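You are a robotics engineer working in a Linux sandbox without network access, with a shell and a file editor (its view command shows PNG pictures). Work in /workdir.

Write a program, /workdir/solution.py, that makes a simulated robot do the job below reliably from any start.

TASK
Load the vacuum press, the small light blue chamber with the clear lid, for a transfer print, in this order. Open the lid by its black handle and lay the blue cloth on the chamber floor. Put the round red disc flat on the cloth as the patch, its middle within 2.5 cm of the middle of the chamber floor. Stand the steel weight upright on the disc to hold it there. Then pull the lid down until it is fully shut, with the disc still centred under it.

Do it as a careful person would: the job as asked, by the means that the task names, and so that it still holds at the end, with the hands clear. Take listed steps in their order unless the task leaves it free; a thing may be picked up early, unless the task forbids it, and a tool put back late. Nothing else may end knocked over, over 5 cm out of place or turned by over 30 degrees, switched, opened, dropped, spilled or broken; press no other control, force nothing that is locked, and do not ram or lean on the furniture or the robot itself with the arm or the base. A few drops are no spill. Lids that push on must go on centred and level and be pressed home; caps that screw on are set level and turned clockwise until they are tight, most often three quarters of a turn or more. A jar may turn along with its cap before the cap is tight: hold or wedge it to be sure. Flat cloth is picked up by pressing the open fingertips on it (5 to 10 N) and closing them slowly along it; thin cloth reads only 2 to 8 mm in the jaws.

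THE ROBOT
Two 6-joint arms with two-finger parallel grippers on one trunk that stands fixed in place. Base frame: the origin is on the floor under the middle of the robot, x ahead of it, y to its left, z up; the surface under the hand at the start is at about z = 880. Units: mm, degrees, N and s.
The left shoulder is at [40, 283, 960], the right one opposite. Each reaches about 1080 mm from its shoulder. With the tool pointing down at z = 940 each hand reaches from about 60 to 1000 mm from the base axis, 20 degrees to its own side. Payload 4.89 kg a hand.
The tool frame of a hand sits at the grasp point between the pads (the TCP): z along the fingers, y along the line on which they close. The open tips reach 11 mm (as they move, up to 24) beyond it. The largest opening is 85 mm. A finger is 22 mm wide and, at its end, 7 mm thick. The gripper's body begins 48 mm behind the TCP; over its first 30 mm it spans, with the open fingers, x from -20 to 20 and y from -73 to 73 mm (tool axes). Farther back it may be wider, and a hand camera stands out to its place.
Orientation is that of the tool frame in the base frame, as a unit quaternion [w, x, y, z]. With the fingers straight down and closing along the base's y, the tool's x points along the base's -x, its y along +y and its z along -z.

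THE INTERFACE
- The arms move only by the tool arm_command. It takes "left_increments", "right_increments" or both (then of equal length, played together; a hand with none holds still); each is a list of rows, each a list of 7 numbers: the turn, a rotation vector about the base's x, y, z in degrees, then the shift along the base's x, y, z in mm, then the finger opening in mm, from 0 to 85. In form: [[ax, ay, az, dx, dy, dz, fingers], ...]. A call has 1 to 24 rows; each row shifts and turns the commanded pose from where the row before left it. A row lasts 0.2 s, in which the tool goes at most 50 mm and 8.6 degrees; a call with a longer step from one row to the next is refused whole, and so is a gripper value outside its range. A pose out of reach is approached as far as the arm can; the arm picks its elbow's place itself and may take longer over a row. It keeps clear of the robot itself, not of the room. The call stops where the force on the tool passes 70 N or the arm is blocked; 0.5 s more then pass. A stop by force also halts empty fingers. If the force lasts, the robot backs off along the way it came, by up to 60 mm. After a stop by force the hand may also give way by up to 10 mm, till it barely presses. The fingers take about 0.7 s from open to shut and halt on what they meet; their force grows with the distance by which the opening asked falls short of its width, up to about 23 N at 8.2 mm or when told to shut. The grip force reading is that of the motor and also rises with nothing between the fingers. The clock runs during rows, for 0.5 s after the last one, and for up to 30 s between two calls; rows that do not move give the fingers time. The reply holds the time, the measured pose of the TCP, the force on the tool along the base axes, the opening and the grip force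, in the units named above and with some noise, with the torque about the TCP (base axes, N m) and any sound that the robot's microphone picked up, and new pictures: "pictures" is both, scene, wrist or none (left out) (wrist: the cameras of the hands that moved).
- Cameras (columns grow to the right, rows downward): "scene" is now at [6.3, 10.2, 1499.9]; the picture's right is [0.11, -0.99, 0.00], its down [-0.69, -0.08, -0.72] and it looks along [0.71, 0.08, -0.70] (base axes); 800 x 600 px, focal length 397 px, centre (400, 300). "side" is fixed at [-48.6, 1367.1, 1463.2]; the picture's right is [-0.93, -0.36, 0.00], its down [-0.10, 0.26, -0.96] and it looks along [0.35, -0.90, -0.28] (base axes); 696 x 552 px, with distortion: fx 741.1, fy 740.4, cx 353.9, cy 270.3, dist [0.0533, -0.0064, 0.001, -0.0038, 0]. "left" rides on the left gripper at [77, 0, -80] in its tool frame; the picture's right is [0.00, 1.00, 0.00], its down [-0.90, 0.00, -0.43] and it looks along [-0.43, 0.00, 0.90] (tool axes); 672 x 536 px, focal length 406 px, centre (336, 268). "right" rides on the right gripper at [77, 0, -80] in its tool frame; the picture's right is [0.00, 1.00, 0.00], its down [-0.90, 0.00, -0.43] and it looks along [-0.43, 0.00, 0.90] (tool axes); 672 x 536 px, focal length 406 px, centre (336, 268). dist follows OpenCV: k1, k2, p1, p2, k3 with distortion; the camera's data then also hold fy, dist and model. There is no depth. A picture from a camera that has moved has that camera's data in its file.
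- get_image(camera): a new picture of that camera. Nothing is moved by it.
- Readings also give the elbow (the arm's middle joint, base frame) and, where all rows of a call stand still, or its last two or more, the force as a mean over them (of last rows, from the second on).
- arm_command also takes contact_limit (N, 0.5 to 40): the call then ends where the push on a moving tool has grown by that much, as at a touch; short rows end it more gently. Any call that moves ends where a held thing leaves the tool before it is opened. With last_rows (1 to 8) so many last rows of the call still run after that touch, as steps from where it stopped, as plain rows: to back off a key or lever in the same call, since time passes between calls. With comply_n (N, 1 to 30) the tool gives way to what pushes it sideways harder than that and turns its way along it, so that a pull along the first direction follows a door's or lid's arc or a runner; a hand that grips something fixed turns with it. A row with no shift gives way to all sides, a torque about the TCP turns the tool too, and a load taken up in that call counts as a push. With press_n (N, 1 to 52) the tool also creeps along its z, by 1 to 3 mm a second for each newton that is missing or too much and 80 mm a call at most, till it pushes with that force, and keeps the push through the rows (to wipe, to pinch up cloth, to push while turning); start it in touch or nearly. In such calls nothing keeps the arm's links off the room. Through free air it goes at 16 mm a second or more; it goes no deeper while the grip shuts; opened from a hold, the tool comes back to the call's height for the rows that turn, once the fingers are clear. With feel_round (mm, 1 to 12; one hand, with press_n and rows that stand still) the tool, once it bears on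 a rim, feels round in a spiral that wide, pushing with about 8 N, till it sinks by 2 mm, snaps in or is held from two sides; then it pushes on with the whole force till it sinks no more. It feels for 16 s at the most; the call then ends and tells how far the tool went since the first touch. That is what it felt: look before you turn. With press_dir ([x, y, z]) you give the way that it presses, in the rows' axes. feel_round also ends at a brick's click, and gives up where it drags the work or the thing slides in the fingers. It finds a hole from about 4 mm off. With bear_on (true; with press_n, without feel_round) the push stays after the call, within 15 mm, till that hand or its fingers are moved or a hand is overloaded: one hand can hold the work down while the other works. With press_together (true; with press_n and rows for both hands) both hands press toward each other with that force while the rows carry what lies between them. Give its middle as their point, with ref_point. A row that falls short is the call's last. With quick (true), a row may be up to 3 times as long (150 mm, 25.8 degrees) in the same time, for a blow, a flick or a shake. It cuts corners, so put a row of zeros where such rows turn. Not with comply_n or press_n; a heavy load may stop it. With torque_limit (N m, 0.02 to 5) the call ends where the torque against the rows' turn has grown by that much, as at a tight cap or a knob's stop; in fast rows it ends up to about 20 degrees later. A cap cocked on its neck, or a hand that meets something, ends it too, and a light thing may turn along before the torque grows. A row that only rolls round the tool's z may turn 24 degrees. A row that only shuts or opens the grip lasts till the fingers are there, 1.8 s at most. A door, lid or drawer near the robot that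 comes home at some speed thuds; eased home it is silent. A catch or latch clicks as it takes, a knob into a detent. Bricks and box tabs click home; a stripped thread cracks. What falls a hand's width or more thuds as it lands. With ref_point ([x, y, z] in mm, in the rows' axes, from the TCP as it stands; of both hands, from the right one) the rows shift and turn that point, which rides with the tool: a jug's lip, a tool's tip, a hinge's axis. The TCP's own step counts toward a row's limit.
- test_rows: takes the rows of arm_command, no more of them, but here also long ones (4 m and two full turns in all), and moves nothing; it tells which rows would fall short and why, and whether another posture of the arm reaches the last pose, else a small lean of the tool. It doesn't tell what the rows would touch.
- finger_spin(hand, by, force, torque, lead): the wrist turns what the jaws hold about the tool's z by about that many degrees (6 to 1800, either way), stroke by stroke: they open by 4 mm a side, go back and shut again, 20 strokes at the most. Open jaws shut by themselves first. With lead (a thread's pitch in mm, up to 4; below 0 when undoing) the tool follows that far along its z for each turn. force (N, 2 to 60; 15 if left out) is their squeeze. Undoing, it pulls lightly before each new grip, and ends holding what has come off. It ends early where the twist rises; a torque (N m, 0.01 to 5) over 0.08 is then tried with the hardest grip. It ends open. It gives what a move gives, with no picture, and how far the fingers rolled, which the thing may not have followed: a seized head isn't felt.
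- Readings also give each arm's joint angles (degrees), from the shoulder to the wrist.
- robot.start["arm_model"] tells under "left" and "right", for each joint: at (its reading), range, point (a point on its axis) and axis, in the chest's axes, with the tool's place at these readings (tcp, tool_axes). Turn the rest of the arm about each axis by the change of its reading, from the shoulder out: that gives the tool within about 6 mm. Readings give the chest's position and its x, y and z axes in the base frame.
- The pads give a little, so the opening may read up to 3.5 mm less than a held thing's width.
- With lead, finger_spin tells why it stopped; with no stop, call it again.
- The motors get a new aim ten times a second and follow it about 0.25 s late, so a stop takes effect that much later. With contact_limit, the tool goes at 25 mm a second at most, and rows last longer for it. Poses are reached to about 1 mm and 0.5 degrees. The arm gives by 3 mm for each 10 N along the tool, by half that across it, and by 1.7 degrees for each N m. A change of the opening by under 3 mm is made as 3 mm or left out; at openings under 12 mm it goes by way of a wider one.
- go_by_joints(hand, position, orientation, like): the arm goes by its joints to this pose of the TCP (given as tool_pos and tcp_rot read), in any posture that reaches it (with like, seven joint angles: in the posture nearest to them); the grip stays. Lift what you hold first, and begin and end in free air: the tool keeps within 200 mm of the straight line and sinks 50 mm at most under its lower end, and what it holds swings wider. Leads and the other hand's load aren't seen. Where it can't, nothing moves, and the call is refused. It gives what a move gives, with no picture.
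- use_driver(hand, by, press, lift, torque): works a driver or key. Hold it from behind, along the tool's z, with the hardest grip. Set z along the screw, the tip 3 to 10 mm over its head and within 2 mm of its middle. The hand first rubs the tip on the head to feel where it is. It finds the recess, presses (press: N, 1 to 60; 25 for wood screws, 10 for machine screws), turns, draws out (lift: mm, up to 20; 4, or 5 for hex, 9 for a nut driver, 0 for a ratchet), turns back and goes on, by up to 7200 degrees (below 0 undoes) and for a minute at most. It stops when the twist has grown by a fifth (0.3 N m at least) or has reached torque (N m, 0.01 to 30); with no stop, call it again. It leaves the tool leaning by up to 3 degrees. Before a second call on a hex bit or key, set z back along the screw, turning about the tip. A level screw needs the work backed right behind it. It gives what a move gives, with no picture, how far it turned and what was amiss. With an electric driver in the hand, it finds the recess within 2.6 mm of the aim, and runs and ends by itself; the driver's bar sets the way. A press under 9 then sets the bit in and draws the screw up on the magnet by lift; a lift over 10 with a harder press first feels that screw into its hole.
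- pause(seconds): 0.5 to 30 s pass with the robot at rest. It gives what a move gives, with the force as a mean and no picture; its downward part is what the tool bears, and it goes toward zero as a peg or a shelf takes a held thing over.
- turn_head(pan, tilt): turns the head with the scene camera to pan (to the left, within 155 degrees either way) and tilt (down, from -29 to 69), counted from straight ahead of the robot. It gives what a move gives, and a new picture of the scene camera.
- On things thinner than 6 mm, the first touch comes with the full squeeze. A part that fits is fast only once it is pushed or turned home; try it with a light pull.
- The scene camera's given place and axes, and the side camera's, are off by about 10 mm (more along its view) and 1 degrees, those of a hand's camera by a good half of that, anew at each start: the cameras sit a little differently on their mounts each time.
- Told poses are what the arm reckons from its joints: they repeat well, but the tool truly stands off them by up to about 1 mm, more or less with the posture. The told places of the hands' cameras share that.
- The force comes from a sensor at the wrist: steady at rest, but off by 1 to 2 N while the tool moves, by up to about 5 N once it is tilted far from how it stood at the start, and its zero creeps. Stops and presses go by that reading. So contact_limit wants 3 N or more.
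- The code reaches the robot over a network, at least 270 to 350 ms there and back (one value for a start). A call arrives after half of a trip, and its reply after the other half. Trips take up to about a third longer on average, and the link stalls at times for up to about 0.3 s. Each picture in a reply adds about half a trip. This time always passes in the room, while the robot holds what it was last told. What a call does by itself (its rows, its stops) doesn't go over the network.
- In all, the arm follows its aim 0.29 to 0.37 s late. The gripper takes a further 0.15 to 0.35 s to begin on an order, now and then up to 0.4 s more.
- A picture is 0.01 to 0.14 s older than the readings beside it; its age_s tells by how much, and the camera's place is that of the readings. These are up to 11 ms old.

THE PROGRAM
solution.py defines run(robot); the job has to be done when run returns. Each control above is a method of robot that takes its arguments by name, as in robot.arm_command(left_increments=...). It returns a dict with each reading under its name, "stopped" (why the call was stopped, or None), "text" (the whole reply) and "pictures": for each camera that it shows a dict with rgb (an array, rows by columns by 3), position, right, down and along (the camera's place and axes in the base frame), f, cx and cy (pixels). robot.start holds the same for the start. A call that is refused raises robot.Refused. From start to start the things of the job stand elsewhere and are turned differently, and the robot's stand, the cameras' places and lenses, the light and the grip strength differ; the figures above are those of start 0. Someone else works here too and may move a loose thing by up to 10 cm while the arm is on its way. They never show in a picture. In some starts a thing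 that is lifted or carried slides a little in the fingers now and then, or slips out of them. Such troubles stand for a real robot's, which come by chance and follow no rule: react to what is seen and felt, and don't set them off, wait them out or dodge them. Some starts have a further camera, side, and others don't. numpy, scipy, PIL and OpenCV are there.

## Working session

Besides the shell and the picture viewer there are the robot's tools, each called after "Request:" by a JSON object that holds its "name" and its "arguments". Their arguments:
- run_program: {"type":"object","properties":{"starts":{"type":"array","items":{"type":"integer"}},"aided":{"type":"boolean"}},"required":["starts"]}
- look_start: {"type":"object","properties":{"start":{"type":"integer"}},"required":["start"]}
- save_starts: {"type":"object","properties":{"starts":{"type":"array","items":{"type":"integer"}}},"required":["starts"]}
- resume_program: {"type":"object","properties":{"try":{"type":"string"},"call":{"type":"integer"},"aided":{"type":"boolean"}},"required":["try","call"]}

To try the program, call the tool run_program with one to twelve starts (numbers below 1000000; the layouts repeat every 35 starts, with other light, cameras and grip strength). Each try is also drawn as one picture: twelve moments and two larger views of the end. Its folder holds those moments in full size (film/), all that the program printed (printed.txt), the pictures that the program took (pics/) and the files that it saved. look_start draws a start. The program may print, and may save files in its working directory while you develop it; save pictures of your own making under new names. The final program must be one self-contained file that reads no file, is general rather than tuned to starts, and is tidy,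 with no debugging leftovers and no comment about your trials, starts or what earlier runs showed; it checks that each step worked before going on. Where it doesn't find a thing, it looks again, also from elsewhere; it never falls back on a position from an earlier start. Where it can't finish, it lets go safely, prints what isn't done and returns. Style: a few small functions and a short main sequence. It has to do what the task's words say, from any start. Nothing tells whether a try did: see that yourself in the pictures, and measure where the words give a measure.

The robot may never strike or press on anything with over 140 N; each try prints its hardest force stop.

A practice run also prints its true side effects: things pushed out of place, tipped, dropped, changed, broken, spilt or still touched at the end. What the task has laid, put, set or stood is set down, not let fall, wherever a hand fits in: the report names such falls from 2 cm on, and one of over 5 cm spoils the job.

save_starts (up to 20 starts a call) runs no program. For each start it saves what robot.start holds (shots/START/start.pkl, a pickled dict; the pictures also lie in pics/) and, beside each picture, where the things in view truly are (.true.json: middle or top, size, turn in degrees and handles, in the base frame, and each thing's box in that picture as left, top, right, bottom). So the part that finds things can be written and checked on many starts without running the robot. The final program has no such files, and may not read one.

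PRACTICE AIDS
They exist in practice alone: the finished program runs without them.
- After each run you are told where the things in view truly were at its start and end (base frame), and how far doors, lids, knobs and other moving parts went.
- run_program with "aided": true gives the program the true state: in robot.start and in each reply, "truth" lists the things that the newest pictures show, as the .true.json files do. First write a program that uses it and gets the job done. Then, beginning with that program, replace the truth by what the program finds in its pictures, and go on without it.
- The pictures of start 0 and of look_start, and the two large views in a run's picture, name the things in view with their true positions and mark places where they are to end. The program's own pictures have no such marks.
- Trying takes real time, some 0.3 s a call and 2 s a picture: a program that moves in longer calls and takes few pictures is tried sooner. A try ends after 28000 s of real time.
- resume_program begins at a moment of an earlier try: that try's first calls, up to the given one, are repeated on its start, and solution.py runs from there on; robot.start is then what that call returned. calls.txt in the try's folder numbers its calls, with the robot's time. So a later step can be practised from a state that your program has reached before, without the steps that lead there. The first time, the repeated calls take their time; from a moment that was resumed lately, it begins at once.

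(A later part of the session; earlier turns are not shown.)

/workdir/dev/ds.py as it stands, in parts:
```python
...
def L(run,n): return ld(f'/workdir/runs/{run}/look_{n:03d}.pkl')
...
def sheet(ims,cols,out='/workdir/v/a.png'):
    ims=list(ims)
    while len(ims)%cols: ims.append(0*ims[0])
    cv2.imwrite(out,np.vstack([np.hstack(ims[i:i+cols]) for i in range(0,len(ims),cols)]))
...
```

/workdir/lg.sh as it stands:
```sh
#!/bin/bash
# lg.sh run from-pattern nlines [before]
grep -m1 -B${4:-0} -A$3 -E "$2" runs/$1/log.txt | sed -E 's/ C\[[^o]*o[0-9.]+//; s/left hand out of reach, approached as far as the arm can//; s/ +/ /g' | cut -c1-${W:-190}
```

Request:
{"name": "run_program", "arguments": {"starts": [1,25,28,11,5,3,6,7,8,10,19,27], "aided": true}}

```text
start 1: the program ran to its end; ended at 271 s after 97 calls; force stops 0; side effects: none; picture: runs/020_start1/film.png
truly, at the start (base frame, mm): vacuum chamber lid middle [566.0, 208.0, 975.0], turned to -0.0 degrees (shut 0.0, open 100.0); lens cloth middle [337.0, 212.0, 881.0], its own corners [[444.0, 116.0, 884.0], [436.0, 313.0, 881.0], [237.0, 305.0, 881.0], [246.0, 109.0, 882.0]], 100% lying open; vacuum chamber floor top [568.0, 208.0, 900.0], turned -90.0 degrees; metal disc middle [355.0, -112.0, 884.0], turned 165.0 degrees; test weight middle [252.0, 655.0, 908.0], turned 61.0 degrees; vent valve middle [568.0, 20.0, 1072.0], turned to 0.0 degrees (shut 0.0, open 90.0); curing oven door middle [462.0, -320.0, 1032.0], turned to 0.0 degrees (shut 0.0, open 115.0); vacuum pump switch middle [437.0, 20.0, 925.0], turned to 0.0 degrees (shut 0.0, open 90.0); parts bin middle [788.0, 360.0, 1500.0], turned -90.0 degrees; torque arm middle [518.0, 649.0, 986.0], turned to -0.0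 degrees (shut 0.0, open 25.0)
truly, at the end (base frame, mm): vacuum chamber lid middle [566.0, 208.0, 975.0], turned to -0.0 degrees (shut 0.0, open 100.0); lens cloth middle [596.0, 204.0, 905.0], its own corners [[496.0, 120.0, 901.0], [511.0, 297.0, 918.0], [633.0, 293.0, 909.0], [630.0, 118.0, 935.0]], 72% lying open; vacuum chamber floor top [568.0, 208.0, 900.0], turned -90.0 degrees; metal disc middle [568.0, 208.0, 904.0], turned 169.0 degrees; test weight middle [570.0, 208.0, 937.0], turned 62.0 degrees; curing oven door middle [462.0, -320.0, 1032.0], turned to 0.0 degrees (shut 0.0, open 115.0); vent valve middle [568.0, 20.0, 1072.0], turned to 0.0 degrees (shut 0.0, open 90.0); oven temperature dial middle [437.0, -520.0, 1050.0], turned to 0.0 degrees (shut 0.0, open 120.0); torque arm middle [518.0, 649.0, 986.0], turned to -0.0 degrees (shut 0.0, open 25.0); vacuum pump switch middle [437.0, 20.0, 925.0], turned to 0.0 degrees (shut 0.0, open 90.0)
truly, parts that move: vacuum chamber lid turns from 0 (shut) to 100 (open) degrees: -0 at the start, -0 to 83.7 on the way, -0 at the end; vent valve turns from 0 (shut) to 90 (open) degrees: 0 at the start, 0 to 0 on the way, 0 at the end; curing oven door turns from 0 (shut) to 115 (open) degrees: 0 at the start, 0 to 0 on the way, 0 at the end; vacuum pump switch turns from 0 (shut) to 90 (open) degrees: 0 at the start, 0 to 0 on the way, 0 at the end; torque arm turns from 0 (shut) to 25 (open) degrees: -0 at the start, -0 to -0 on the way, -0 at the end; oven temperature dial turns from 0 (shut) to 120 (open) degrees: 0 at the start, 0 to 0 on the way, 0 at the end; torque checker zero button slides from 0 (shut) to 4 (open) mm: -0 at the start, -0 to -0 on the way, -0 at the end; torque checker power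 switch turns from 0 (shut) to 90 (open) degrees: -0 at the start, -0 to -0 on the way, -0 at the end
The press is loaded and shut.

start 25: the program ran to its end; ended at 298 s after 109 calls; force stops 0; side effects: none; picture: runs/020_start25/film.png
truly, at the start (base frame, mm): vacuum chamber lid middle [566.0, 208.0, 975.0], turned to -0.0 degrees (shut 0.0, open 100.0); lens cloth middle [337.0, 212.0, 881.0], its own corners [[444.0, 116.0, 884.0], [436.0, 313.0, 881.0], [237.0, 305.0, 881.0], [246.0, 109.0, 882.0]], 100% lying open; vacuum chamber floor top [568.0, 208.0, 900.0], turned -90.0 degrees; metal disc middle [275.0, 73.0, 884.0], turned 142.0 degrees; test weight middle [360.0, 684.0, 908.0], turned 70.0 degrees; vent valve middle [568.0, 20.0, 1072.0], turned to 0.0 degrees (shut 0.0, open 90.0); vacuum pump switch middle [437.0, 20.0, 925.0], turned to 0.0 degrees (shut 0.0, open 90.0); curing oven door middle [462.0, -320.0, 1032.0], turned to 0.0 degrees (shut 0.0, open 115.0); parts bin middle [788.0, 360.0, 1500.0], turned -90.0 degrees; torque arm middle [518.0, 649.0, 986.0], turned to -0.0 degrees (shut 0.0, open 25.0)
truly, at the end (base frame, mm): vacuum chamber lid middle [566.0, 208.0, 975.0], turned to -0.0 degrees (shut 0.0, open 100.0); lens cloth middle [595.0, 207.0, 905.0], its own corners [[487.0, 123.0, 901.0], [519.0, 297.0, 929.0], [637.0, 293.0, 908.0], [636.0, 118.0, 940.0]], 74% lying open; vacuum chamber floor top [568.0, 208.0, 900.0], turned -90.0 degrees; metal disc middle [567.0, 206.0, 905.0], turned 136.0 degrees; test weight middle [566.0, 205.0, 937.0], turned 43.0 degrees; curing oven door middle [462.0, -320.0, 1032.0], turned to 0.0 degrees (shut 0.0, open 115.0); vent valve middle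 [568.0, 20.0, 1072.0], turned to 0.0 degrees (shut 0.0, open 90.0); oven temperature dial middle [437.0, -520.0, 1050.0], turned to 0.0 degrees (shut 0.0, open 120.0); torque arm middle [518.0, 649.0, 986.0], turned to -0.0 degrees (shut 0.0, open 25.0); vacuum pump switch middle [437.0, 20.0, 925.0], turned to 0.0 degrees (shut 0.0, open 90.0)
truly, parts that move: vacuum chamber lid turns from 0 (shut) to 100 (open) degrees: -0 at the start, -0 to 84.5 on the way, -0 at the end; vent valve turns from 0 (shut) to 90 (open) degrees: 0 at the start, 0 to 0 on the way, 0 at the end; vacuum pump switch turns from 0 (shut) to 90 (open) degrees: 0 at the start, 0 to 0 on the way, 0 at the end; curing oven door turns from 0 (shut) to 115 (open) degrees: 0 at the start, 0 to 0 on the way, 0 at the end; torque arm turns from 0 (shut) to 25 (open) degrees: -0 at the start, -0 to -0 on the way, -0 at the end; oven temperature dial turns from 0 (shut) to 120 (open) degrees: 0 at the start, 0 to 0 on the way, 0 at the end; torque checker zero button slides from 0 (shut) to 4 (open) mm: -0 at the start, -0 to -0 on the way, -0 at the end; torque checker power switch turns from 0 (shut) to 90 (open) degrees: -0 at the start, -0 to -0 on the way, -0 at the end
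stand_weight: stopped in row 5 (left hand): the held thing left the tool; the commanded pose is now the measured one
The press is loaded and shut.

start 28: the program ran to its end; ended at 300 s after 112 calls; force stops 0; side effects: none; picture: runs/020_start28/film.png
truly, at the start (base frame, mm): vacuum chamber lid middle [566.0, 158.0, 975.0], turned to -0.0 degrees (shut 0.0, open 100.0); lens cloth middle [337.0, 162.0, 881.0], its own corners [[444.0, 66.0, 884.0], [436.0, 263.0, 881.0], [237.0, 255.0, 881.0], [246.0, 59.0, 882.0]], 100% lying open; vacuum chamber floor top [568.0, 158.0, 900.0], turned -90.0 degrees; metal disc middle [361.0, -279.0, 884.0], turned -88.0 degrees; test weight middle [437.0, 585.0, 908.0], turned 141.0 degrees; vent valve middle [568.0, -30.0, 1072.0], turned to 0.0 degrees (shut 0.0, open 90.0); curing oven door middle [462.0, -370.0, 1032.0], turned to 0.0 degrees (shut 0.0, open 115.0); vacuum pump switch middle [437.0, -30.0, 925.0], turned to 0.0 degrees (shut 0.0, open 90.0)
truly, at the end (base frame, mm): vacuum chamber lid middle [566.0, 158.0, 975.0], turned to -0.0 degrees (shut 0.0, open 100.0); lens cloth middle [595.0, 151.0, 905.0], its own corners [[494.0, 72.0, 901.0], [509.0, 247.0, 910.0], [646.0, 243.0, 905.0], [619.0, 68.0, 934.0]], 73% lying open; vacuum chamber floor top [568.0, 158.0, 900.0], turned -90.0 degrees; metal disc middle [567.0, 160.0, 905.0], turned -84.0 degrees; test weight middle [569.0, 162.0, 937.0], turned 135.0 degrees; curing oven door middle [462.0, -370.0, 1032.0], turned to 0.0 degrees (shut 0.0, open 115.0); vent valve middle [568.0, -30.0, 1072.0], turned to 0.0 degrees (shut 0.0, open 90.0); torque arm middle [518.0, 599.0, 986.0], turned to -0.0 degrees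 (shut 0.0, open 25.0); oven temperature dial middle [437.0, -570.0, 1050.0], turned to 0.0 degrees (shut 0.0, open 120.0); vacuum pump switch middle [437.0, -30.0, 925.0], turned to 0.0 degrees (shut 0.0, open 90.0)
truly, parts that move: vacuum chamber lid turns from 0 (shut) to 100 (open) degrees: -0 at the start, -0 to 84.6 on the way, -0 at the end; vent valve turns from 0 (shut) to 90 (open) degrees: 0 at the start, 0 to 0 on the way, 0 at the end; curing oven door turns from 0 (shut) to 115 (open) degrees: 0 at the start, 0 to 0 on the way, 0 at the end; vacuum pump switch turns from 0 (shut) to 90 (open) degrees: 0 at the start, 0 to 0 on the way, 0 at the end; torque arm turns from 0 (shut) to 25 (open) degrees: -0 at the start, -0 to -0 on the way, -0 at the end; oven temperature dial turns from 0 (shut) to 120 (open) degrees: 0 at the start, 0 to 0 on the way, 0 at the end; torque checker zero button slides from 0 (shut) to 4 (open) mm: -0 at the start, -0 to -0 on the way, -0 at the end; torque checker power switch turns from 0 (shut) to 90 (open) degrees: -0 at the start, -0 to -0 on the way, -0 at the end
The press is loaded and shut.

start 11: the program ran to its end; ended at 455 s after 212 calls; force stops 0; side effects: none; picture: runs/020_start11/film.png
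truly, at the start (base frame, mm): vacuum chamber lid middle [566.0, 157.0, 975.0], turned to -0.0 degrees (shut 0.0, open 100.0); lens cloth middle [337.0, 162.0, 881.0], its own corners [[444.0, 65.0, 884.0], [436.0, 263.0, 881.0], [237.0, 255.0, 881.0], [246.0, 59.0, 882.0]], 100% lying open; vacuum chamber floor top [568.0, 157.0, 900.0], turned -90.0 degrees; metal disc middle [393.0, -134.0, 884.0], turned 82.0 degrees; test weight middle [470.0, 571.0, 908.0], turned -67.0 degrees; vent valve middle [568.0, -30.0, 1072.0], turned to 0.0 degrees (shut 0.0, open 90.0); vacuum pump switch middle [437.0, -30.0, 925.0], turned to 0.0 degrees (shut 0.0, open 90.0); curing oven door middle [461.0, -370.0, 1032.0], turned to 0.0 degrees (shut 0.0, open 115.0)
truly, at the end (base frame, mm): vacuum chamber lid middle [663.0, 157.0, 1096.0], turned to 84.3 degrees (shut 0.0, open 100.0); lens cloth middle [597.0, 157.0, 904.0], its own corners [[492.0, 70.0, 901.0], [520.0, 247.0, 927.0], [639.0, 243.0, 907.0], [626.0, 68.0, 932.0]], 72% lying open; vacuum chamber floor top [568.0, 157.0, 900.0], turned -90.0 degrees; metal disc middle [566.0, 159.0, 905.0], turned 81.0 degrees; test weight middle [560.0, 564.0, 908.0], turned -67.0 degrees; curing oven door middle [461.0, -370.0, 1032.0], turned to 0.0 degrees (shut 0.0, open 115.0); vent valve middle [568.0, -30.0, 1072.0], turned to 0.0 degrees (shut 0.0, open 90.0); torque arm middle [518.0, 599.0, 986.0], turned to -0.0 degrees (shut 0.0, open 25.0); oven temperature dial middle [437.0, -570.0, 1050.0], turned to 0.0 degrees (shut 0.0, open 120.0); vacuum pump switch middle [437.0, -30.0, 925.0], turned to 0.0 degrees (shut 0.0, open 90.0)
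truly, parts that move: vacuum chamber lid turns from 0 (shut) to 100 (open) degrees: -0 at the start, -0 to 84.3 on the way, 84.3 at the end; vent valve turns from 0 (shut) to 90 (open) degrees: 0 at the start, 0 to 0 on the way, 0 at the end; vacuum pump switch turns from 0 (shut) to 90 (open) degrees: 0 at the start, 0 to 0 on the way, 0 at the end; curing oven door turns from 0 (shut) to 115 (open) degrees: 0 at the start, 0 to 0 on the way, 0 at the end; torque arm turns from 0 (shut) to 25 (open) degrees: -0 at the start, -0 to -0 on the way, -0 at the end; oven temperature dial turns from 0 (shut) to 120 (open) degrees: 0 at the start, 0 to 0 on the way, 0 at the end; torque checker zero button slides from 0 (shut) to 4 (open) mm: -0 at the start, -0 to -0 on the way, -0 at the end; torque checker power switch turns from 0 (shut) to 90 (open) degrees: -0 at the start, -0 to -0 on the way, -0 at the end
stand_weight: the weight has been moved
stand_weight: the weight is not in sight
stand_weight: the weight is not in sight
stand_weight: the weight is not in sight
stand_weight: the weight is not in sight
stand_weight: the weight is not in sight
stand_weight: the weight is not in sight
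stand_weight: the weight is not in sight
Not done: stand_weight, shut_lid, check_stack, let_go

start 5: the program ran to its end; ended at 292 s after 108 calls; force stops 0; side effects: none; picture: runs/020_start5/film.png
truly, at the start (base frame, mm): vacuum chamber lid middle [566.0, 157.0, 975.0], turned to -0.0 degrees (shut 0.0, open 100.0); lens cloth middle [337.0, 162.0, 881.0], its own corners [[444.0, 65.0, 884.0], [436.0, 263.0, 881.0], [237.0, 255.0, 881.0], [246.0, 59.0, 882.0]], 100% lying open; vacuum chamber floor top [568.0, 157.0, 900.0], turned -90.0 degrees; metal disc middle [406.0, -220.0, 884.0], turned 69.0 degrees; test weight middle [362.0, 494.0, 908.0], turned -139.0 degrees; vent valve middle [568.0, -30.0, 1072.0], turned to 0.0 degrees (shut 0.0, open 90.0); curing oven door middle [461.0, -370.0, 1032.0], turned to 0.0 degrees (shut 0.0, open 115.0); vacuum pump switch middle [437.0, -30.0, 925.0], turned to 0.0 degrees (shut 0.0, open 90.0)
truly, at the end (base frame, mm): vacuum chamber lid middle [566.0, 157.0, 975.0], turned to -0.0 degrees (shut 0.0, open 100.0); lens cloth middle [597.0, 150.0, 905.0], its own corners [[496.0, 72.0, 901.0], [511.0, 247.0, 909.0], [642.0, 240.0, 903.0], [624.0, 68.0, 938.0]], 72% lying open; vacuum chamber floor top [568.0, 157.0, 900.0], turned -90.0 degrees; metal disc middle [566.0, 156.0, 905.0], turned 63.0 degrees; test weight middle [567.0, 156.0, 937.0], turned -139.0 degrees; curing oven door middle [461.0, -370.0, 1032.0], turned to 0.0 degrees (shut 0.0, open 115.0); vent valve middle [568.0, -30.0, 1072.0], turned to 0.0 degrees (shut 0.0, open 90.0); torque arm middle [518.0, 599.0, 986.0], turned to -0.0 degrees (shut 0.0, open 25.0); oven temperature dial middle [437.0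, -570.0, 1050.0], turned to 0.0 degrees (shut 0.0, open 120.0); vacuum pump switch middle [437.0, -30.0, 925.0], turned to 0.0 degrees (shut 0.0, open 90.0)
truly, parts that move: vacuum chamber lid turns from 0 (shut) to 100 (open) degrees: -0 at the start, -0 to 83.8 on the way, -0 at the end; vent valve turns from 0 (shut) to 90 (open) degrees: 0 at the start, 0 to 0 on the way, 0 at the end; curing oven door turns from 0 (shut) to 115 (open) degrees: 0 at the start, 0 to 0 on the way, 0 at the end; vacuum pump switch turns from 0 (shut) to 90 (open) degrees: 0 at the start, 0 to 0 on the way, 0 at the end; torque arm turns from 0 (shut) to 25 (open) degrees: -0 at the start, -0 to -0 on the way, -0 at the end; oven temperature dial turns from 0 (shut) to 120 (open) degrees: 0 at the start, 0 to 0 on the way, 0 at the end; torque checker zero button slides from 0 (shut) to 4 (open) mm: -0 at the start, -0 to -0 on the way, -0 at the end; torque checker power switch turns from 0 (shut) to 90 (open) degrees: -0 at the start, -0 to -0 on the way, -0 at the end
The press is loaded and shut.

start 3: the program ran to its end; ended at 294 s after 110 calls; force stops 0; side effects: none; picture: runs/020_start3/film.png
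truly, at the start (base frame, mm): vacuum chamber lid middle [616.0, 207.0, 975.0], turned to -0.0 degrees (shut 0.0, open 100.0); lens cloth middle [387.0, 212.0, 881.0], its own corners [[494.0, 115.0, 884.0], [486.0, 313.0, 881.0], [287.0, 305.0, 881.0], [296.0, 109.0, 882.0]], 100% lying open; vacuum chamber floor top [618.0, 207.0, 900.0], turned -90.0 degrees; metal disc middle [313.0, -5.0, 884.0], turned 79.0 degrees; test weight middle [516.0, 369.0, 908.0], turned 126.0 degrees; vent valve middle [618.0, 20.0, 1072.0], turned to 0.0 degrees (shut 0.0, open 90.0); curing oven door middle [511.0, -320.0, 1032.0], turned to 0.0 degrees (shut 0.0, open 115.0); vacuum pump switch middle [487.0, 20.0, 925.0], turned to 0.0 degrees (shut 0.0, open 90.0)
truly, at the end (base frame, mm): vacuum chamber lid middle [616.0, 207.0, 975.0], turned to -0.0 degrees (shut 0.0, open 100.0); lens cloth middle [647.0, 204.0, 904.0], its own corners [[540.0, 119.0, 902.0], [572.0, 297.0, 925.0], [689.0, 292.0, 906.0], [677.0, 118.0, 934.0]], 72% lying open; vacuum chamber floor top [618.0, 207.0, 900.0], turned -90.0 degrees; metal disc middle [616.0, 207.0, 905.0], turned 80.0 degrees; test weight middle [618.0, 207.0, 937.0], turned 125.0 degrees; curing oven door middle [511.0, -320.0, 1032.0], turned to 0.0 degrees (shut 0.0, open 115.0); vent valve middle [618.0, 20.0, 1072.0], turned to 0.0 degrees (shut 0.0, open 90.0); oven temperature dial middle [487.0, -520.0, 1050.0], turned to 0.0 degrees (shut 0.0, open 120.0); torque arm middle [568.0, 649.0, 986.0], turned to -0.0 degrees (shut 0.0, open 25.0); vacuum pump switch middle [487.0, 20.0, 925.0], turned to 0.0 degrees (shut 0.0, open 90.0)
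truly, parts that move: vacuum chamber lid turns from 0 (shut) to 100 (open) degrees: -0 at the start, -0 to 83.8 on the way, -0 at the end; vent valve turns from 0 (shut) to 90 (open) degrees: 0 at the start, 0 to 0 on the way, 0 at the end; curing oven door turns from 0 (shut) to 115 (open) degrees: 0 at the start, 0 to 0 on the way, 0 at the end; vacuum pump switch turns from 0 (shut) to 90 (open) degrees: 0 at the start, 0 to 0 on the way, 0 at the end; torque arm turns from 0 (shut) to 25 (open) degrees: -0 at the start, -0 to -0 on the way, -0 at the end; oven temperature dial turns from 0 (shut) to 120 (open) degrees: 0 at the start, 0 to 0 on the way, 0 at the end; torque checker zero button slides from 0 (shut) to 4 (open) mm: -0 at the start, -0 to -0 on the way, -0 at the end; torque checker power switch turns from 0 (shut) to 90 (open) degrees: -0 at the start, -0 to -0 on the way, -0 at the end
The press is loaded and shut.

start 6: the program ran to its end; ended at 320 s after 123 calls; force stops 0; side effects: none; picture: runs/020_start6/film.png
truly, at the start (base frame, mm): vacuum chamber lid middle [566.0, 158.0, 975.0], turned to -0.0 degrees (shut 0.0, open 100.0); lens cloth middle [337.0, 162.0, 881.0], its own corners [[444.0, 66.0, 884.0], [436.0, 263.0, 881.0], [237.0, 255.0, 881.0], [246.0, 59.0, 882.0]], 100% lying open; vacuum chamber floor top [568.0, 158.0, 900.0], turned -90.0 degrees; metal disc middle [378.0, 6.0, 884.0], turned -32.0 degrees; test weight middle [330.0, 458.0, 908.0], turned 92.0 degrees; vent valve middle [568.0, -30.0, 1072.0], turned to 0.0 degrees (shut 0.0, open 90.0); torque arm middle [518.0, 599.0, 986.0], turned to -0.0 degrees (shut 0.0, open 25.0); vacuum pump switch middle [437.0, -30.0, 925.0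], turned to 0.0 degrees (shut 0.0, open 90.0); curing oven door middle [462.0, -370.0, 1032.0], turned to 0.0 degrees (shut 0.0, open 115.0); parts bin middle [788.0, 310.0, 1500.0], turned -90.0 degrees; parts bin middle [788.0, 510.0, 1500.0], turned -90.0 degrees
truly, at the end (base frame, mm): vacuum chamber lid middle [566.0, 158.0, 975.0], turned to -0.0 degrees (shut 0.0, open 100.0); lens cloth middle [595.0, 152.0, 905.0], its own corners [[494.0, 70.0, 901.0], [507.0, 247.0, 911.0], [643.0, 244.0, 907.0], [625.0, 68.0, 934.0]], 73% lying open; vacuum chamber floor top [568.0, 158.0, 900.0], turned -90.0 degrees; metal disc middle [570.0, 157.0, 905.0], turned -27.0 degrees; test weight middle [569.0, 157.0, 937.0], turned 105.0 degrees; curing oven door middle [462.0, -370.0, 1032.0], turned to 0.0 degrees (shut 0.0, open 115.0); vent valve middle [568.0, -30.0, 1072.0], turned to 0.0 degrees (shut 0.0, open 90.0); torque arm middle [518.0, 599.0, 986.0], turned to -0.0 degrees (shut 0.0, open 25.0); oven temperature dial middle [437.0, -570.0, 1050.0], turned to 0.0 degrees (shut 0.0, open 120.0); vacuum pump switch middle [437.0, -30.0, 925.0], turned to 0.0 degrees (shut 0.0, open 90.0)
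truly, parts that move: vacuum chamber lid turns from 0 (shut) to 100 (open) degrees: -0 at the start, -0 to 83.4 on the way, -0 at the end; vent valve turns from 0 (shut) to 90 (open) degrees: 0 at the start, 0 to 0 on the way, 0 at the end; torque arm turns from 0 (shut) to 25 (open) degrees: -0 at the start, -0 to -0 on the way, -0 at the end; vacuum pump switch turns from 0 (shut) to 90 (open) degrees: 0 at the start, 0 to 0 on the way, 0 at the end; curing oven door turns from 0 (shut) to 115 (open) degrees: 0 at the start, 0 to 0 on the way, 0 at the end; oven temperature dial turns from 0 (shut) to 120 (open) degrees: 0 at the start, 0 to 0 on the way, 0 at the end; torque checker zero button slides from 0 (shut) to 4 (open) mm: -0 at the start, -0 to -0 on the way, -0 at the end; torque checker power switch turns from 0 (shut) to 90 (open) degrees: -0 at the start, -0 to -0 on the way, -0 at the end
stand_weight: stopped in row 8 (left hand): the held thing left the tool; the commanded pose is now the measured one
The press is loaded and shut.

start 7: the program ran to its end; ended at 283 s after 110 calls; force stops 0; side effects: none; picture: runs/020_start7/film.png
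truly, at the start (base frame, mm): vacuum chamber lid middle [616.0, 157.0, 975.0], turned to -0.0 degrees (shut 0.0, open 100.0); lens cloth middle [387.0, 162.0, 881.0], its own corners [[494.0, 65.0, 884.0], [486.0, 263.0, 881.0], [287.0, 255.0, 881.0], [296.0, 59.0, 882.0]], 100% lying open; vacuum chamber floor top [618.0, 157.0, 900.0], turned -90.0 degrees; metal disc middle [364.0, -71.0, 884.0], turned 137.0 degrees; test weight middle [490.0, 395.0, 908.0], turned -144.0 degrees; vent valve middle [618.0, -30.0, 1072.0], turned to 0.0 degrees (shut 0.0, open 90.0); vacuum pump switch middle [487.0, -30.0, 925.0], turned to 0.0 degrees (shut 0.0, open 90.0); curing oven door middle [511.0, -370.0, 1032.0], turned to 0.0 degrees (shut 0.0, open 115.0)
truly, at the end (base frame, mm): vacuum chamber lid middle [616.0, 157.0, 975.0], turned to -0.0 degrees (shut 0.0, open 100.0); lens cloth middle [652.0, 160.0, 905.0], its own corners [[548.0, 74.0, 901.0], [576.0, 247.0, 929.0], [680.0, 243.0, 906.0], [692.0, 68.0, 933.0]], 71% lying open; vacuum chamber floor top [618.0, 157.0, 900.0], turned -90.0 degrees; metal disc middle [618.0, 160.0, 904.0], turned 135.0 degrees; test weight middle [618.0, 163.0, 936.0], turned -145.0 degrees; curing oven door middle [511.0, -370.0, 1032.0], turned to 0.0 degrees (shut 0.0, open 115.0); vent valve middle [618.0, -30.0, 1072.0], turned to 0.0 degrees (shut 0.0, open 90.0); torque arm middle [568.0, 599.0, 986.0], turned to -0.0 degrees (shut 0.0, open 25.0); oven temperature dial middle [487.0, -570.0, 1050.0], turned to 0.0 degrees (shut 0.0, open 120.0); vacuum pump switch middle [487.0, -30.0, 925.0], turned to 0.0 degrees (shut 0.0, open 90.0)
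truly, parts that move: vacuum chamber lid turns from 0 (shut) to 100 (open) degrees: -0 at the start, -0 to 84.2 on the way, -0 at the end; vent valve turns from 0 (shut) to 90 (open) degrees: 0 at the start, 0 to 0 on the way, 0 at the end; vacuum pump switch turns from 0 (shut) to 90 (open) degrees: 0 at the start, 0 to 0 on the way, 0 at the end; curing oven door turns from 0 (shut) to 115 (open) degrees: 0 at the start, 0 to 0 on the way, 0 at the end; torque arm turns from 0 (shut) to 25 (open) degrees: -0 at the start, -0 to -0 on the way, -0 at the end; oven temperature dial turns from 0 (shut) to 120 (open) degrees: 0 at the start, 0 to 0 on the way, 0 at the end; torque checker zero button slides from 0 (shut) to 4 (open) mm: -0 at the start, -0 to -0 on the way, -0 at the end; torque checker power switch turns from 0 (shut) to 90 (open) degrees: -0 at the start, -0 to -0 on the way, -0 at the end
The press is loaded and shut.

start 8: the program ran to its end; ended at 327 s after 154 calls; force stops 0; side effects: disc raw tipped; disc raw was dropped, not set down; metal disc was let fall 7 cm into its place; picture: runs/020_start8/film.png
truly, at the start (base frame, mm): vacuum chamber lid middle [566.0, 158.0, 975.0], turned to -0.0 degrees (shut 0.0, open 100.0); lens cloth middle [337.0, 162.0, 881.0], its own corners [[444.0, 66.0, 884.0], [436.0, 263.0, 881.0], [237.0, 255.0, 881.0], [246.0, 59.0, 882.0]], 100% lying open; vacuum chamber floor top [568.0, 158.0, 900.0], turned -90.0 degrees; metal disc middle [298.0, -174.0, 884.0], turned 104.0 degrees; test weight middle [255.0, 558.0, 908.0], turned -85.0 degrees; vent valve middle [568.0, -30.0, 1072.0], turned to 0.0 degrees (shut 0.0, open 90.0); curing oven door middle [462.0, -370.0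, 1032.0], turned to 0.0 degrees (shut 0.0, open 115.0); vacuum pump switch middle [437.0, -30.0, 925.0], turned to 0.0 degrees (shut 0.0, open 90.0)
truly, at the end (base frame, mm): vacuum chamber lid middle [660.0, 158.0, 1095.0], turned to 82.7 degrees (shut 0.0, open 100.0); lens cloth middle [593.0, 149.0, 905.0], its own corners [[494.0, 69.0, 903.0], [507.0, 247.0, 902.0], [632.0, 242.0, 903.0], [617.0, 69.0, 935.0]], 71% lying open; vacuum chamber floor top [568.0, 158.0, 900.0], turned -90.0 degrees; metal disc middle [505.0, 148.0, 905.0], turned 62.0 degrees; test weight middle [255.0, 558.0, 908.0], turned -85.0 degrees; curing oven door middle [462.0, -370.0, 1032.0], turned to 0.0 degrees (shut 0.0, open 115.0); vent valve middle [568.0, -30.0, 1072.0], turned to 0.0 degrees (shut 0.0, open 90.0); torque arm middle [518.0, 599.0, 986.0], turned to -0.0 degrees (shut 0.0, open 25.0); oven temperature dial middle [437.0, -570.0, 1050.0], turned to 0.0 degrees (shut 0.0, open 120.0); vacuum pump switch middle [437.0, -30.0, 925.0], turned to 0.0 degrees (shut 0.0, open 90.0)
truly, parts that move: vacuum chamber lid turns from 0 (shut) to 100 (open) degrees: -0 at the start, -0 to 82.7 on the way, 82.7 at the end; vent valve turns from 0 (shut) to 90 (open) degrees: 0 at the start, 0 to 0 on the way, 0 at the end; curing oven door turns from 0 (shut) to 115 (open) degrees: 0 at the start, 0 to 0 on the way, 0 at the end; vacuum pump switch turns from 0 (shut) to 90 (open) degrees: 0 at the start, 0 to 0 on the way, 0 at the end; torque arm turns from 0 (shut) to 25 (open) degrees: -0 at the start, -0 to -0 on the way, -0 at the end; torque checker zero button slides from 0 (shut) to 4 (open) mm: -0 at the start, -0 to -0 on the way, -0 at the end; torque checker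 power switch turns from 0 (shut) to 90 (open) degrees: -0 at the start, -0 to -0 on the way, -0 at the end; resin drawer slides from 0 (shut) to 382 (open) mm: 0 at the start, 0 to 0 on the way, 0 at the end
lay_disc: the disc has been moved
lay_disc: stopped in row 10 (right hand): the held thing left the tool; the commanded pose is now the measured one
lay_disc: the disc has been moved
lay_disc: the disc has been moved
lay_disc: the disc has been moved
lay_disc: the disc has been moved
lay_disc: the disc has been moved
lay_disc: the disc has been moved
Not done: lay_disc, stand_weight, shut_lid, check_stack, let_go

start 10: the program ran to its end; ended at 300 s after 118 calls; force stops 0; side effects: none; picture: runs/020_start10/film.png
truly, at the start (base frame, mm): vacuum chamber lid middle [616.0, 157.0, 975.0], turned to -0.0 degrees (shut 0.0, open 100.0); lens cloth middle [387.0, 162.0, 881.0], its own corners [[494.0, 65.0, 884.0], [486.0, 263.0, 881.0], [287.0, 255.0, 881.0], [296.0, 59.0, 882.0]], 100% lying open; vacuum chamber floor top [618.0, 157.0, 900.0], turned -90.0 degrees; metal disc middle [465.0, -173.0, 884.0], turned -159.0 degrees; test weight middle [384.0, 594.0, 908.0], turned 8.0 degrees; vent valve middle [618.0, -30.0, 1072.0], turned to 0.0 degrees (shut 0.0, open 90.0); vacuum pump switch middle [487.0, -30.0, 925.0], turned to 0.0 degrees (shut 0.0, open 90.0); curing oven door middle [511.0, -370.0, 1032.0], turned to 0.0 degrees (shut 0.0, open 115.0)
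truly, at the end (base frame, mm): vacuum chamber lid middle [616.0, 157.0, 975.0], turned to -0.0 degrees (shut 0.0, open 100.0); lens cloth middle [646.0, 154.0, 905.0], its own corners [[545.0, 70.0, 901.0], [565.0, 247.0, 920.0], [701.0, 241.0, 903.0], [676.0, 68.0, 931.0]], 72% lying open; vacuum chamber floor top [618.0, 157.0, 900.0], turned -90.0 degrees; metal disc middle [619.0, 159.0, 904.0], turned -158.0 degrees; test weight middle [619.0, 160.0, 936.0], turned 8.0 degrees; curing oven door middle [511.0, -370.0, 1032.0], turned to 0.0 degrees (shut 0.0, open 115.0); vent valve middle [618.0, -30.0, 1072.0], turned to 0.0 degrees (shut 0.0, open 90.0); torque arm middle [568.0, 599.0, 986.0], turned to -0.0 degrees (shut 0.0, open 25.0); oven temperature dial middle [487.0, -570.0, 1050.0], turned to 0.0 degrees (shut 0.0, open 120.0); vacuum pump switch middle [487.0, -30.0, 925.0], turned to 0.0 degrees (shut 0.0, open 90.0)
truly, parts that move: vacuum chamber lid turns from 0 (shut) to 100 (open) degrees: -0 at the start, -0 to 84 on the way, -0 at the end; vent valve turns from 0 (shut) to 90 (open) degrees: 0 at the start, 0 to 0 on the way, 0 at the end; vacuum pump switch turns from 0 (shut) to 90 (open) degrees: 0 at the start, 0 to 0 on the way, 0 at the end; curing oven door turns from 0 (shut) to 115 (open) degrees: 0 at the start, 0 to 0 on the way, 0 at the end; torque arm turns from 0 (shut) to 25 (open) degrees: -0 at the start, -0 to -0 on the way, -0 at the end; torque checker zero button slides from 0 (shut) to 4 (open) mm: -0 at the start, -0 to -0 on the way, -0 at the end; torque checker power switch turns from 0 (shut) to 90 (open) degrees: -0 at the start, -0 to -0 on the way, -0 at the end; curing oven power switch turns from 0 (shut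) to 90 (open) degrees: 0 at the start, 0 to 0 on the way, 0 at the end
lay_disc: the disc has been moved
The press is loaded and shut.

start 19: the program ran to its end; ended at 316 s after 123 calls; force stops 0; side effects: none; picture: runs/020_start19/film.png
truly, at the start (base frame, mm): vacuum chamber lid middle [566.0, 157.0, 975.0], turned to -0.0 degrees (shut 0.0, open 100.0); lens cloth middle [337.0, 162.0, 881.0], its own corners [[444.0, 65.0, 884.0], [436.0, 263.0, 881.0], [237.0, 255.0, 881.0], [246.0, 59.0, 882.0]], 100% lying open; vacuum chamber floor top [568.0, 157.0, 900.0], turned -90.0 degrees; metal disc middle [395.0, -122.0, 884.0], turned -16.0 degrees; test weight middle [332.0, 491.0, 908.0], turned -178.0 degrees; vent valve middle [568.0, -30.0, 1072.0], turned to 0.0 degrees (shut 0.0, open 90.0); vacuum pump switch middle [437.0, -30.0, 925.0], turned to 0.0 degrees (shut 0.0, open 90.0); curing oven door middle [461.0, -370.0, 1032.0], turned to 0.0 degrees (shut 0.0, open 115.0)
truly, at the end (base frame, mm): vacuum chamber lid middle [566.0, 157.0, 975.0], turned to -0.0 degrees (shut 0.0, open 100.0); lens cloth middle [599.0, 148.0, 906.0], its own corners [[492.0, 71.0, 902.0], [521.0, 247.0, 917.0], [639.0, 232.0, 902.0], [625.0, 70.0, 937.0]], 71% lying open; vacuum chamber floor top [568.0, 157.0, 900.0], turned -90.0 degrees; metal disc middle [569.0, 157.0, 904.0], turned -13.0 degrees; test weight middle [569.0, 157.0, 936.0], turned -165.0 degrees; curing oven door middle [461.0, -370.0, 1032.0], turned to 0.0 degrees (shut 0.0, open 115.0); vent valve middle [568.0, -30.0, 1072.0], turned to 0.0 degrees (shut 0.0, open 90.0); torque arm middle [518.0, 599.0, 986.0], turned to -0.0 degrees (shut 0.0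, open 25.0); oven temperature dial middle [437.0, -570.0, 1050.0], turned to 0.0 degrees (shut 0.0, open 120.0); vacuum pump switch middle [437.0, -30.0, 925.0], turned to 0.0 degrees (shut 0.0, open 90.0)
truly, parts that move: vacuum chamber lid turns from 0 (shut) to 100 (open) degrees: -0 at the start, -0 to 83.7 on the way, -0 at the end; vent valve turns from 0 (shut) to 90 (open) degrees: 0 at the start, 0 to 0 on the way, 0 at the end; vacuum pump switch turns from 0 (shut) to 90 (open) degrees: 0 at the start, 0 to 0 on the way, 0 at the end; curing oven door turns from 0 (shut) to 115 (open) degrees: 0 at the start, 0 to 0 on the way, 0 at the end; torque arm turns from 0 (shut) to 25 (open) degrees: -0 at the start, -0 to -0 on the way, -0 at the end; oven temperature dial turns from 0 (shut) to 120 (open) degrees: 0 at the start, 0 to 0 on the way, 0 at the end; torque checker zero button slides from 0 (shut) to 4 (open) mm: -0 at the start, -0 to -0 on the way, -0 at the end; torque checker power switch turns from 0 (shut) to 90 (open) degrees: -0 at the start, -0 to -0 on the way, -0 at the end
stand_weight: stopped in row 10 (left hand): the held thing left the tool; the commanded pose is now the measured one
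The press is loaded and shut.

start 27: the program ran to its end; ended at 300 s after 108 calls; force stops 0; side effects: none; picture: runs/020_start27/film.png
truly, at the start (base frame, mm): vacuum chamber lid middle [566.0, 158.0, 975.0], turned to -0.0 degrees (shut 0.0, open 100.0); lens cloth middle [337.0, 162.0, 881.0], its own corners [[444.0, 66.0, 884.0], [436.0, 263.0, 881.0], [237.0, 255.0, 881.0], [246.0, 59.0, 882.0]], 100% lying open; vacuum chamber floor top [568.0, 158.0, 900.0], turned -90.0 degrees; metal disc middle [376.0, -259.0, 884.0], turned -8.0 degrees; test weight middle [336.0, 390.0, 908.0], turned -147.0 degrees; vent valve middle [568.0, -30.0, 1072.0], turned to 0.0 degrees (shut 0.0, open 90.0); vacuum pump switch middle [437.0, -30.0, 925.0], turned to 0.0 degrees (shut 0.0, open 90.0); curing oven door middle [462.0, -370.0, 1032.0], turned to 0.0 degrees (shut 0.0, open 115.0)
truly, at the end (base frame, mm): vacuum chamber lid middle [566.0, 158.0, 975.0], turned to -0.0 degrees (shut 0.0, open 100.0); lens cloth middle [597.0, 160.0, 904.0], its own corners [[495.0, 70.0, 901.0], [514.0, 247.0, 924.0], [638.0, 245.0, 912.0], [634.0, 68.0, 928.0]], 73% lying open; vacuum chamber floor top [568.0, 158.0, 900.0], turned -90.0 degrees; metal disc middle [567.0, 158.0, 904.0], turned -9.0 degrees; test weight middle [566.0, 158.0, 936.0], turned -147.0 degrees; curing oven door middle [462.0, -370.0, 1032.0], turned to 0.0 degrees (shut 0.0, open 115.0); vent valve middle [568.0, -30.0, 1072.0], turned to 0.0 degrees (shut 0.0, open 90.0); oven temperature dial middle [437.0, -570.0, 1050.0], turned to 0.0 degrees (shut 0.0, open 120.0); torque arm middle [518.0, 599.0, 986.0], turned to -0.0 degrees (shut 0.0, open 25.0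); vacuum pump switch middle [437.0, -30.0, 925.0], turned to 0.0 degrees (shut 0.0, open 90.0)
truly, parts that move: vacuum chamber lid turns from 0 (shut) to 100 (open) degrees: -0 at the start, -0 to 84.6 on the way, -0 at the end; vent valve turns from 0 (shut) to 90 (open) degrees: 0 at the start, 0 to 0 on the way, 0 at the end; vacuum pump switch turns from 0 (shut) to 90 (open) degrees: 0 at the start, 0 to 0 on the way, 0 at the end; curing oven door turns from 0 (shut) to 115 (open) degrees: 0 at the start, 0 to 0 on the way, 0 at the end; torque arm turns from 0 (shut) to 25 (open) degrees: -0 at the start, -0 to -0 on the way, -0 at the end; oven temperature dial turns from 0 (shut) to 120 (open) degrees: 0 at the start, 0 to 0 on the way, 0 at the end; torque checker zero button slides from 0 (shut) to 4 (open) mm: -0 at the start, -0 to -0 on the way, -0 at the end; torque checker power switch turns from 0 (shut) to 90 (open) degrees: -0 at the start, -0 to -0 on the way, -0 at the end
The press is loaded and shut.
```

```bash
cd /workdir && ./lg.sh 020_start8 'held thing left' 42 8; echo; ./lg.sh 020_start11 'weight has been moved' 40 14
```

```text
 reach (50, (0,)) [-264. -415. 2.2] [-100. 0. -0.] 86
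 #62 t160 r n5 [-264.2 -414.6 120.7] F[0. 0.6 0.6] w85.1/0.1 J[ 6 -32 131 98 90 6] 
 #63 t161 r n3 [-264.4 -414.9 24.8] F[-0.2 0.1 0.6] w72.4/0.2 J[ 7 -27 143 116 90 7] 
 #64 img right 
 see_round disc [-264. -416. -20.] {'score': 0.81}
 #65 t164 r n5 [-263.4 -415.8 1.8] F[0.3 0.5 0.6] w72.4/0.0 J[ 6 -24 145 121 90 7] conta=6 
 #66 t166 r n1 [-263.4 -415.8 2. ] F[0.2 0.3 0.8] w49.9/25.6 J[ 6 -24 145 121 90 7] 
 #67 t170 r n13 [-226.8 -68.8 36.8] F[ 0.2 -0.2 -0.2] w49.5/25.7 J[ 48 17 102 119 90 48] 
 #68 t172 r n12 [-25.4 0.5 110.2] F[-0.7 0.5 0.3] w18.0/2.2 J[40 36 61 97 90 40] stopped in row 10 (right hand): the held thing left the tool; the commanded pose is now the measured 
!! lay_disc: stopped in row 10 (right hand): the held thing left the tool; the commanded pose is now the measured one
== let_go
 #69 t173 r n1 [-24.5 0.2 110.5] F[-0.1 0.5 0.4] w0.0/20.7 J[40 36 61 97 90 40] 
 #70 t178 r n20 [-230.7 -399. 398.8] F[0.1 0.8 0.3] w85.1/0.1 J[ 9 -20 83 62 90 9] 
== lay_disc
 #72 img scene C[25.9 -8.7 5. ] [[-73, -89, 3], [-60, 89, 2], [65, 84, 3], [50, -89, 35]] top39.0 o0.71 D[-62.1 -9.7 5. ] t177
 see_round disc None {'score': 0.32}
 #74 img scene 
 see_round disc None {'score': 0.13}
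 #76 img scene 
 see_round disc None {'score': 0.27}
 #77 t190 l n16 [-40.3 0.4 179.4] F[-0.5 0.2 0.2] w85.1/0.1 J[15 4 95 99 90 15] 
 #78 img left 
 see_round disc [-62. -10. 1.] {'score': 0.88}
 #79 img left 
 see_round disc [-62. -10. 1.] {'score': 0.87}
 reach (50, (0, 10, 20)) [-62. -10. 23.2] [-100. 0. -0.] 10
 #80 t195 l n12 [-61.6 -9.7 143. ] F[-0.8 0.9 1.2] w85.1/0.0 J[ 17 3 101 105 90 16] 
 #81 t197 l n3 [-62.7 -10.1 45.1] F[0.8 1. 0.4] w72.4/0.2 J[ 17 8 111 120 90 17] 
 #82 img left 
 see_round disc None {'score': 0.18}
 #83 t199 l n3 [-61.9 -10.8 142.5] F[-0.1 0.4 0.3] w72.4/0.0 J[ 17 3 101 105 90 17] 
!! lay_disc: the disc has been moved
== let_go
 #84 t203 l n16 [-229.6 219.7 399.3] F[-0.2 0. -0.4] w85.1/0.1 J[-20 -26 86 59 90 -20] 
== lay_disc
 #86 img scene 
 see_round disc None {'score': 0.34}
 #88 img scene 
 see_round disc None {'score': 0.12}
 #90 img scene 
 see_round disc None {'score': 0.31}
 #91 t215 l n16 [-39.8 -0.1 180.7] F[-1.1 0.5 0.2] w85.1/0.0 J[15 4 94 99 90 14] 
 #92 img left 
 see_round disc [-62. -10. 1.] {'score': 0.87}
 #93 img left 
 see_round disc [-62. -10. 1.] {'score': 0.87}
 reach (50, (0, 10, 20)) [-62. -10. 23.2] [-100. 0. -0.] 10
 #94 t220 l n12 [-61.4 -9.6 142.6] F[-0.5 0.9 0. ] w85.1/0.1 J[ 16 3 101 105 90 17] 
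 #95 t221 l n3 [-62.4 -10.1 44.7] F[0.4 0.6 0.6] w72.4/0.1 J[ 17 8 111 120 90 17] 
 #96 img left 
 see_round disc None {'score': 0.18}

 see_round weight [-104. 413. -20.] {'score': 0.73}
 reach (45,) [-104. 413. 7.8] [-100. 0. -0.] 0
== bring_out
 reach (45,) [-124. 413. 7.8] [-100. 0. -0.] 0
 reach (45,) [-134. 413. 7.8] [-100. 0. -0.] 8
 reach (45,) [-144. 413. 7.8] [-100. 0. -0.] 18
 reach (45,) [-154. 413. 7.8] [-100. 0. -0.] 28
 reach (45,) [-164. 413. 7.8] [-100. 0. -0.] 38
 reach (27, (0, 15, 30, 45)) [-111.6 413. 45.6] [-86.6 0. -50. ] 22
 #82 t210 l n10 [-151.1 413.9 115. ] F[-0.7 1. 2.1] w84.8/0.0 J[-60 -30 139 125 64 -57] 
 #83 t212 l n2 [-128.9 412.8 75.2] F[-1.1 0.6 2.4] w48.8/0.0 J[-56 -22 142 138 65 -53] 
 #84 img left W[-15.2 405.5 8. ] t0
 see_round weight None {'score': 0.37}
 #85 t214 l n2 [-152.5 412.8 115. ] F[-0.5 0.5 1.4] w48.8/0.1 J[-60 -30 140 126 64 -57] 
!! stand_weight: the weight has been moved
== let_go
 #86 t217 l n13 [-229.9 220.1 399.1] F[ 0.2 0.4 -0.1] w84.8/0.1 J[-20 -26 85 59 90 -21] 
== stand_weight
 #88 img scene 
 see_round weight None {'score': 0.27}
 #90 img scene 
 see_round weight None {'score': 0.27}
 #92 img scene 
 see_round weight None {'score': 0.34}
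 #93 t230 l n16 [-39.4 -0.1 180.3] F[ 0.2 0.2 -0.1] w84.8/0.1 J[15 5 94 99 90 14] 
 #94 img left 
 see_round weight None {'score': 0.34}
 #95 t234 l n12 [-220.4 60.2 299.3] F[-0.2 -0.4 0.3] w84.8/0.0 J[ 12 -22 99 77 90 11] 
 #96 img left 
 see_round weight None {'score': 0.32}
 #97 t237 l n10 [-219.6 299.9 300.2] F[ 0.6 -0.2 0.5] w84.8/0.0 J[-35 -30 103 73 90 -36] 
 #98 img left 
 see_round weight None {'score': 0.31}
 #99 t241 l n8 [-230.2 220.5 399.6] F[ 0.6 0.5 -0.1] w84.8/0.1 J[-20 -26 85 59 90 -21] 
 #100 t244 r n10 [-220.3 -199.3 300.3] F[-0.5 0. 0.4] w85.2/0.0 J[37 -4 85 81 90 37] 
 #101 img right 
 see_round weight None {'score': 0.21}
 #102 t248 r n12 [-219.6 -480.5 300.5] F[-0.2 0.5 0.2] w85.2/0.1 J[ -7 -29 102 74 90 -6] 
 #103 img right 
 see_round weight None {'score': 0.25}
!! stand_weight: the weight is not in sight
== let_go
 #104 t251 r n8 [-229.9 -399.8 400.2] F[-0.3 -0.2 -0.6] w85.2/0.0 J[ 9 -20 82 63 90 10] 
== stand_weight
 #106 img scene 
 see_round weight None {'score': 0.26}
 #108 img scene 
 see_round weight None {'score': 0.26}
 #110 img scene 
 see_round weight None {'score': 0.36}
 #111 t263 l n16 [-39.6 -0.9 180.8] F[ 0.5 -0.2 0.6] w84.8/0.1 J[15 5 94 99 90 14] 
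 #112 img left 
 see_round weight None {'score': 0.35}
 #113 t268 l n12 [-220.9 60.4 299.7] F[0.1 0.6 0.2] w84.8/0.1 J[ 12 -22 99 77 90 11] 
 #114 img left 
```

```bash
cd /workdir && for s in 25 6 19; do echo "--- $s"; W=170 ./lg.sh 020_start$s 'held thing left' 12 5 | grep -v reach; done
```

```text
--- 25
 #72 img left 
 see_round weight [-205. 477. -20.] {'score': 0.65}
 #73 t198 l n13 [-204.6 477. 7.2] F[ 0.3 -1. -0.4] w67.2/0.1 J[-61 -5 132 127 90 -60] conta=6 
 #74 t200 l n1 [-204.5 477.1 7.5] F[ 0.1 -1.3 1.9] w45.1/27.2 J[-61 -5 132 127 90 -60] 
 #75 t204 l n14 [-220.7 101.5 42.1] F[ 0.6 0.5 -5.7] w45.1/27.2 J[ -4 -25 139 114 90 -4] 
 #76 t206 l n14 [-196.9 -0.6 80.3] F[ 0. -0.8 -1.3] w14.0/1.8 J[ 14 -14 127 112 90 14] stopped in row 5 (left hand): the held thing left the tool; the commanded pose is n
!! stand_weight: stopped in row 5 (left hand): the held thing left the tool; the commanded pose is now the measured one
== let_go
 #77 t207 l n1 [-196.8 -0.5 80.4] F[ 0.2 -0.8 -1.3] w0.0/21.8 J[ 14 -14 127 112 90 14] 
 #78 t211 l n14 [-230.5 219.9 399.9] F[-0.5 -0.4 -2. ] w85.1/0.0 J[-30 -27 86 59 90 -30] 
== stand_weight
 #80 img scene W[-220.4 6.1 8. ] t0
 see_round weight [-218. 2. -20.] {'score': 0.65}
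 #81 t217 l n13 [-217.3 2.1 159.4] F[-0.5 -0.2 -0.6] w85.1/0.1 J[ 14 -21 119 98 90 15] 
 #82 img left 
 see_round weight [-221. 5. -20.] {'score': 0.6}
--- 6
 #83 t216 l n2 [-238.7 300.9 72.1] F[-0.3 -0.3 -0.5] w67.3/0.1 J[-38 -35 139 104 90 -38] 
 #84 img left 
 see_round weight [-238. 301. -20.] {'score': 0.62}
 #85 t220 l n13 [-237.2 300.9 6.7] F[-0.6 -0.1 -0.1] w67.3/0.0 J[-38 -30 147 118 90 -38] conta=6 
 #86 t222 l n1 [-237.2 300.8 6.9] F[ 0.3 0.2 -0.7] w45.3/41.9 J[-38 -30 147 117 90 -38] 
 #87 t225 l n23 [-229.7 162.5 43.2] F[-0.5 1.3 0. ] w26.0/42.8 J[ -7 -28 140 113 91 -7] stopped in row 8 (left hand): the held thing left the tool; the commanded pose is 
!! stand_weight: stopped in row 8 (left hand): the held thing left the tool; the commanded pose is now the measured one
== let_go
 #88 t226 l n1 [-229.6 162.5 43.2] F[-1. -0.1 -0.2] w26.0/42.9 J[ -7 -28 140 113 91 -7] 
 #89 t228 l n3 [-230.2 162.6 72.6] F[-0.6 -0.2 -5.9] w26.0/42.9 J[ -7 -30 137 107 91 -7] 
 #90 t230 l n15 [-229.8 163.2 45.7] F[-0.7 -0.3 -5.3] w26.0/43.0 J[ -7 -28 140 112 91 -7] conta=3 TOUCH 
 #91 t232 l n1 [-229.5 162.2 46.1] F[-0.5 -0.6 -0.5] w70.4/0.1 J[ -7 -28 140 112 90 -7] 
 #92 t236 l n13 [-230.9 220.3 399. ] F[-0.5 -0.2 -0.5] w85.2/0.1 J[-20 -26 86 59 90 -20] 
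== stand_weight
 #94 img scene W[-230.9 163.9 8. ] t0
 see_round weight [-228. 162. -20.] {'score': 0.6}
 #95 t241 l n11 [-227.9 162.5 160.7] F[ 0.1 -0.6 -0.1] w85.2/0.0 J[ -7 -32 125 92 90 -7] 
 #96 img left 
--- 19
 #83 t209 l n2 [-238.5 331.3 72.5] F[ 0.2 -0.1 0.4] w67.1/0.1 J[-43 -33 138 105 90 -43] 
 #84 img left 
 see_round weight [-238. 331. -20.] {'score': 0.62}
 #85 t214 l n13 [-238. 331.9 7.2] F[-0.7 0. 0.5] w67.1/0.0 J[-43 -28 146 119 90 -44] conta=6 
 #86 t216 l n1 [-238. 331.7 7.2] F[0.6 0.2 0.7] w45.1/38.6 J[-43 -28 146 119 90 -44] 
 #87 t219 l n24 [-227.1 119.9 43.3] F[-0.9 0.7 0.3] w26.0/38.5 J[ 2 -23 138 114 90 2] stopped in row 10 (left hand): the held thing left the tool; the commanded pose is n
!! stand_weight: stopped in row 10 (left hand): the held thing left the tool; the commanded pose is now the measured one
== let_go
 #88 t220 l n1 [-227.1 119.8 43.3] F[-0.9 -0.1 1.3] w26.0/38.9 J[ 2 -23 138 114 90 2] 
 #89 t222 l n3 [-227.1 120.1 73.3] F[-0.3 0.4 -4.7] w26.0/39.0 J[ 2 -26 135 109 90 2] 
 #90 t224 l n15 [-226.7 120.3 43.1] F[ 0.1 -0.6 -2.2] w26.0/38.9 J[ 2 -23 138 115 90 1] conta=3 TOUCH 
 #91 t226 l n1 [-227.2 120.1 43.3] F[-0.2 0.2 0.2] w70.4/0.0 J[ 2 -24 138 114 90 2] 
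 #92 t230 l n13 [-230. 219.7 399.6] F[-0.6 -0.6 0.4] w85.1/0.0 J[-20 -26 85 59 90 -20] 
== stand_weight
 #94 img scene W[-228.7 120.9 8. ] t0
 see_round weight [-228. 120. -20.] {'score': 0.62}
 #95 t235 l n11 [-228.3 120.3 160.8] F[-0.3 -0.2 0.4] w85.1/0.0 J[ 1 -29 123 94 90 1] 
 #96 img left 
```

```bash
cd /workdir/dev && python - <<'EOF'
from ds import *
ims=[cv2.resize(L('020_start11',n)['rgb'][...,::-1],(600,470)) for n in (84,92,98,88)]
sheet(ims,2)
EOF
```

```text
(no output)
```

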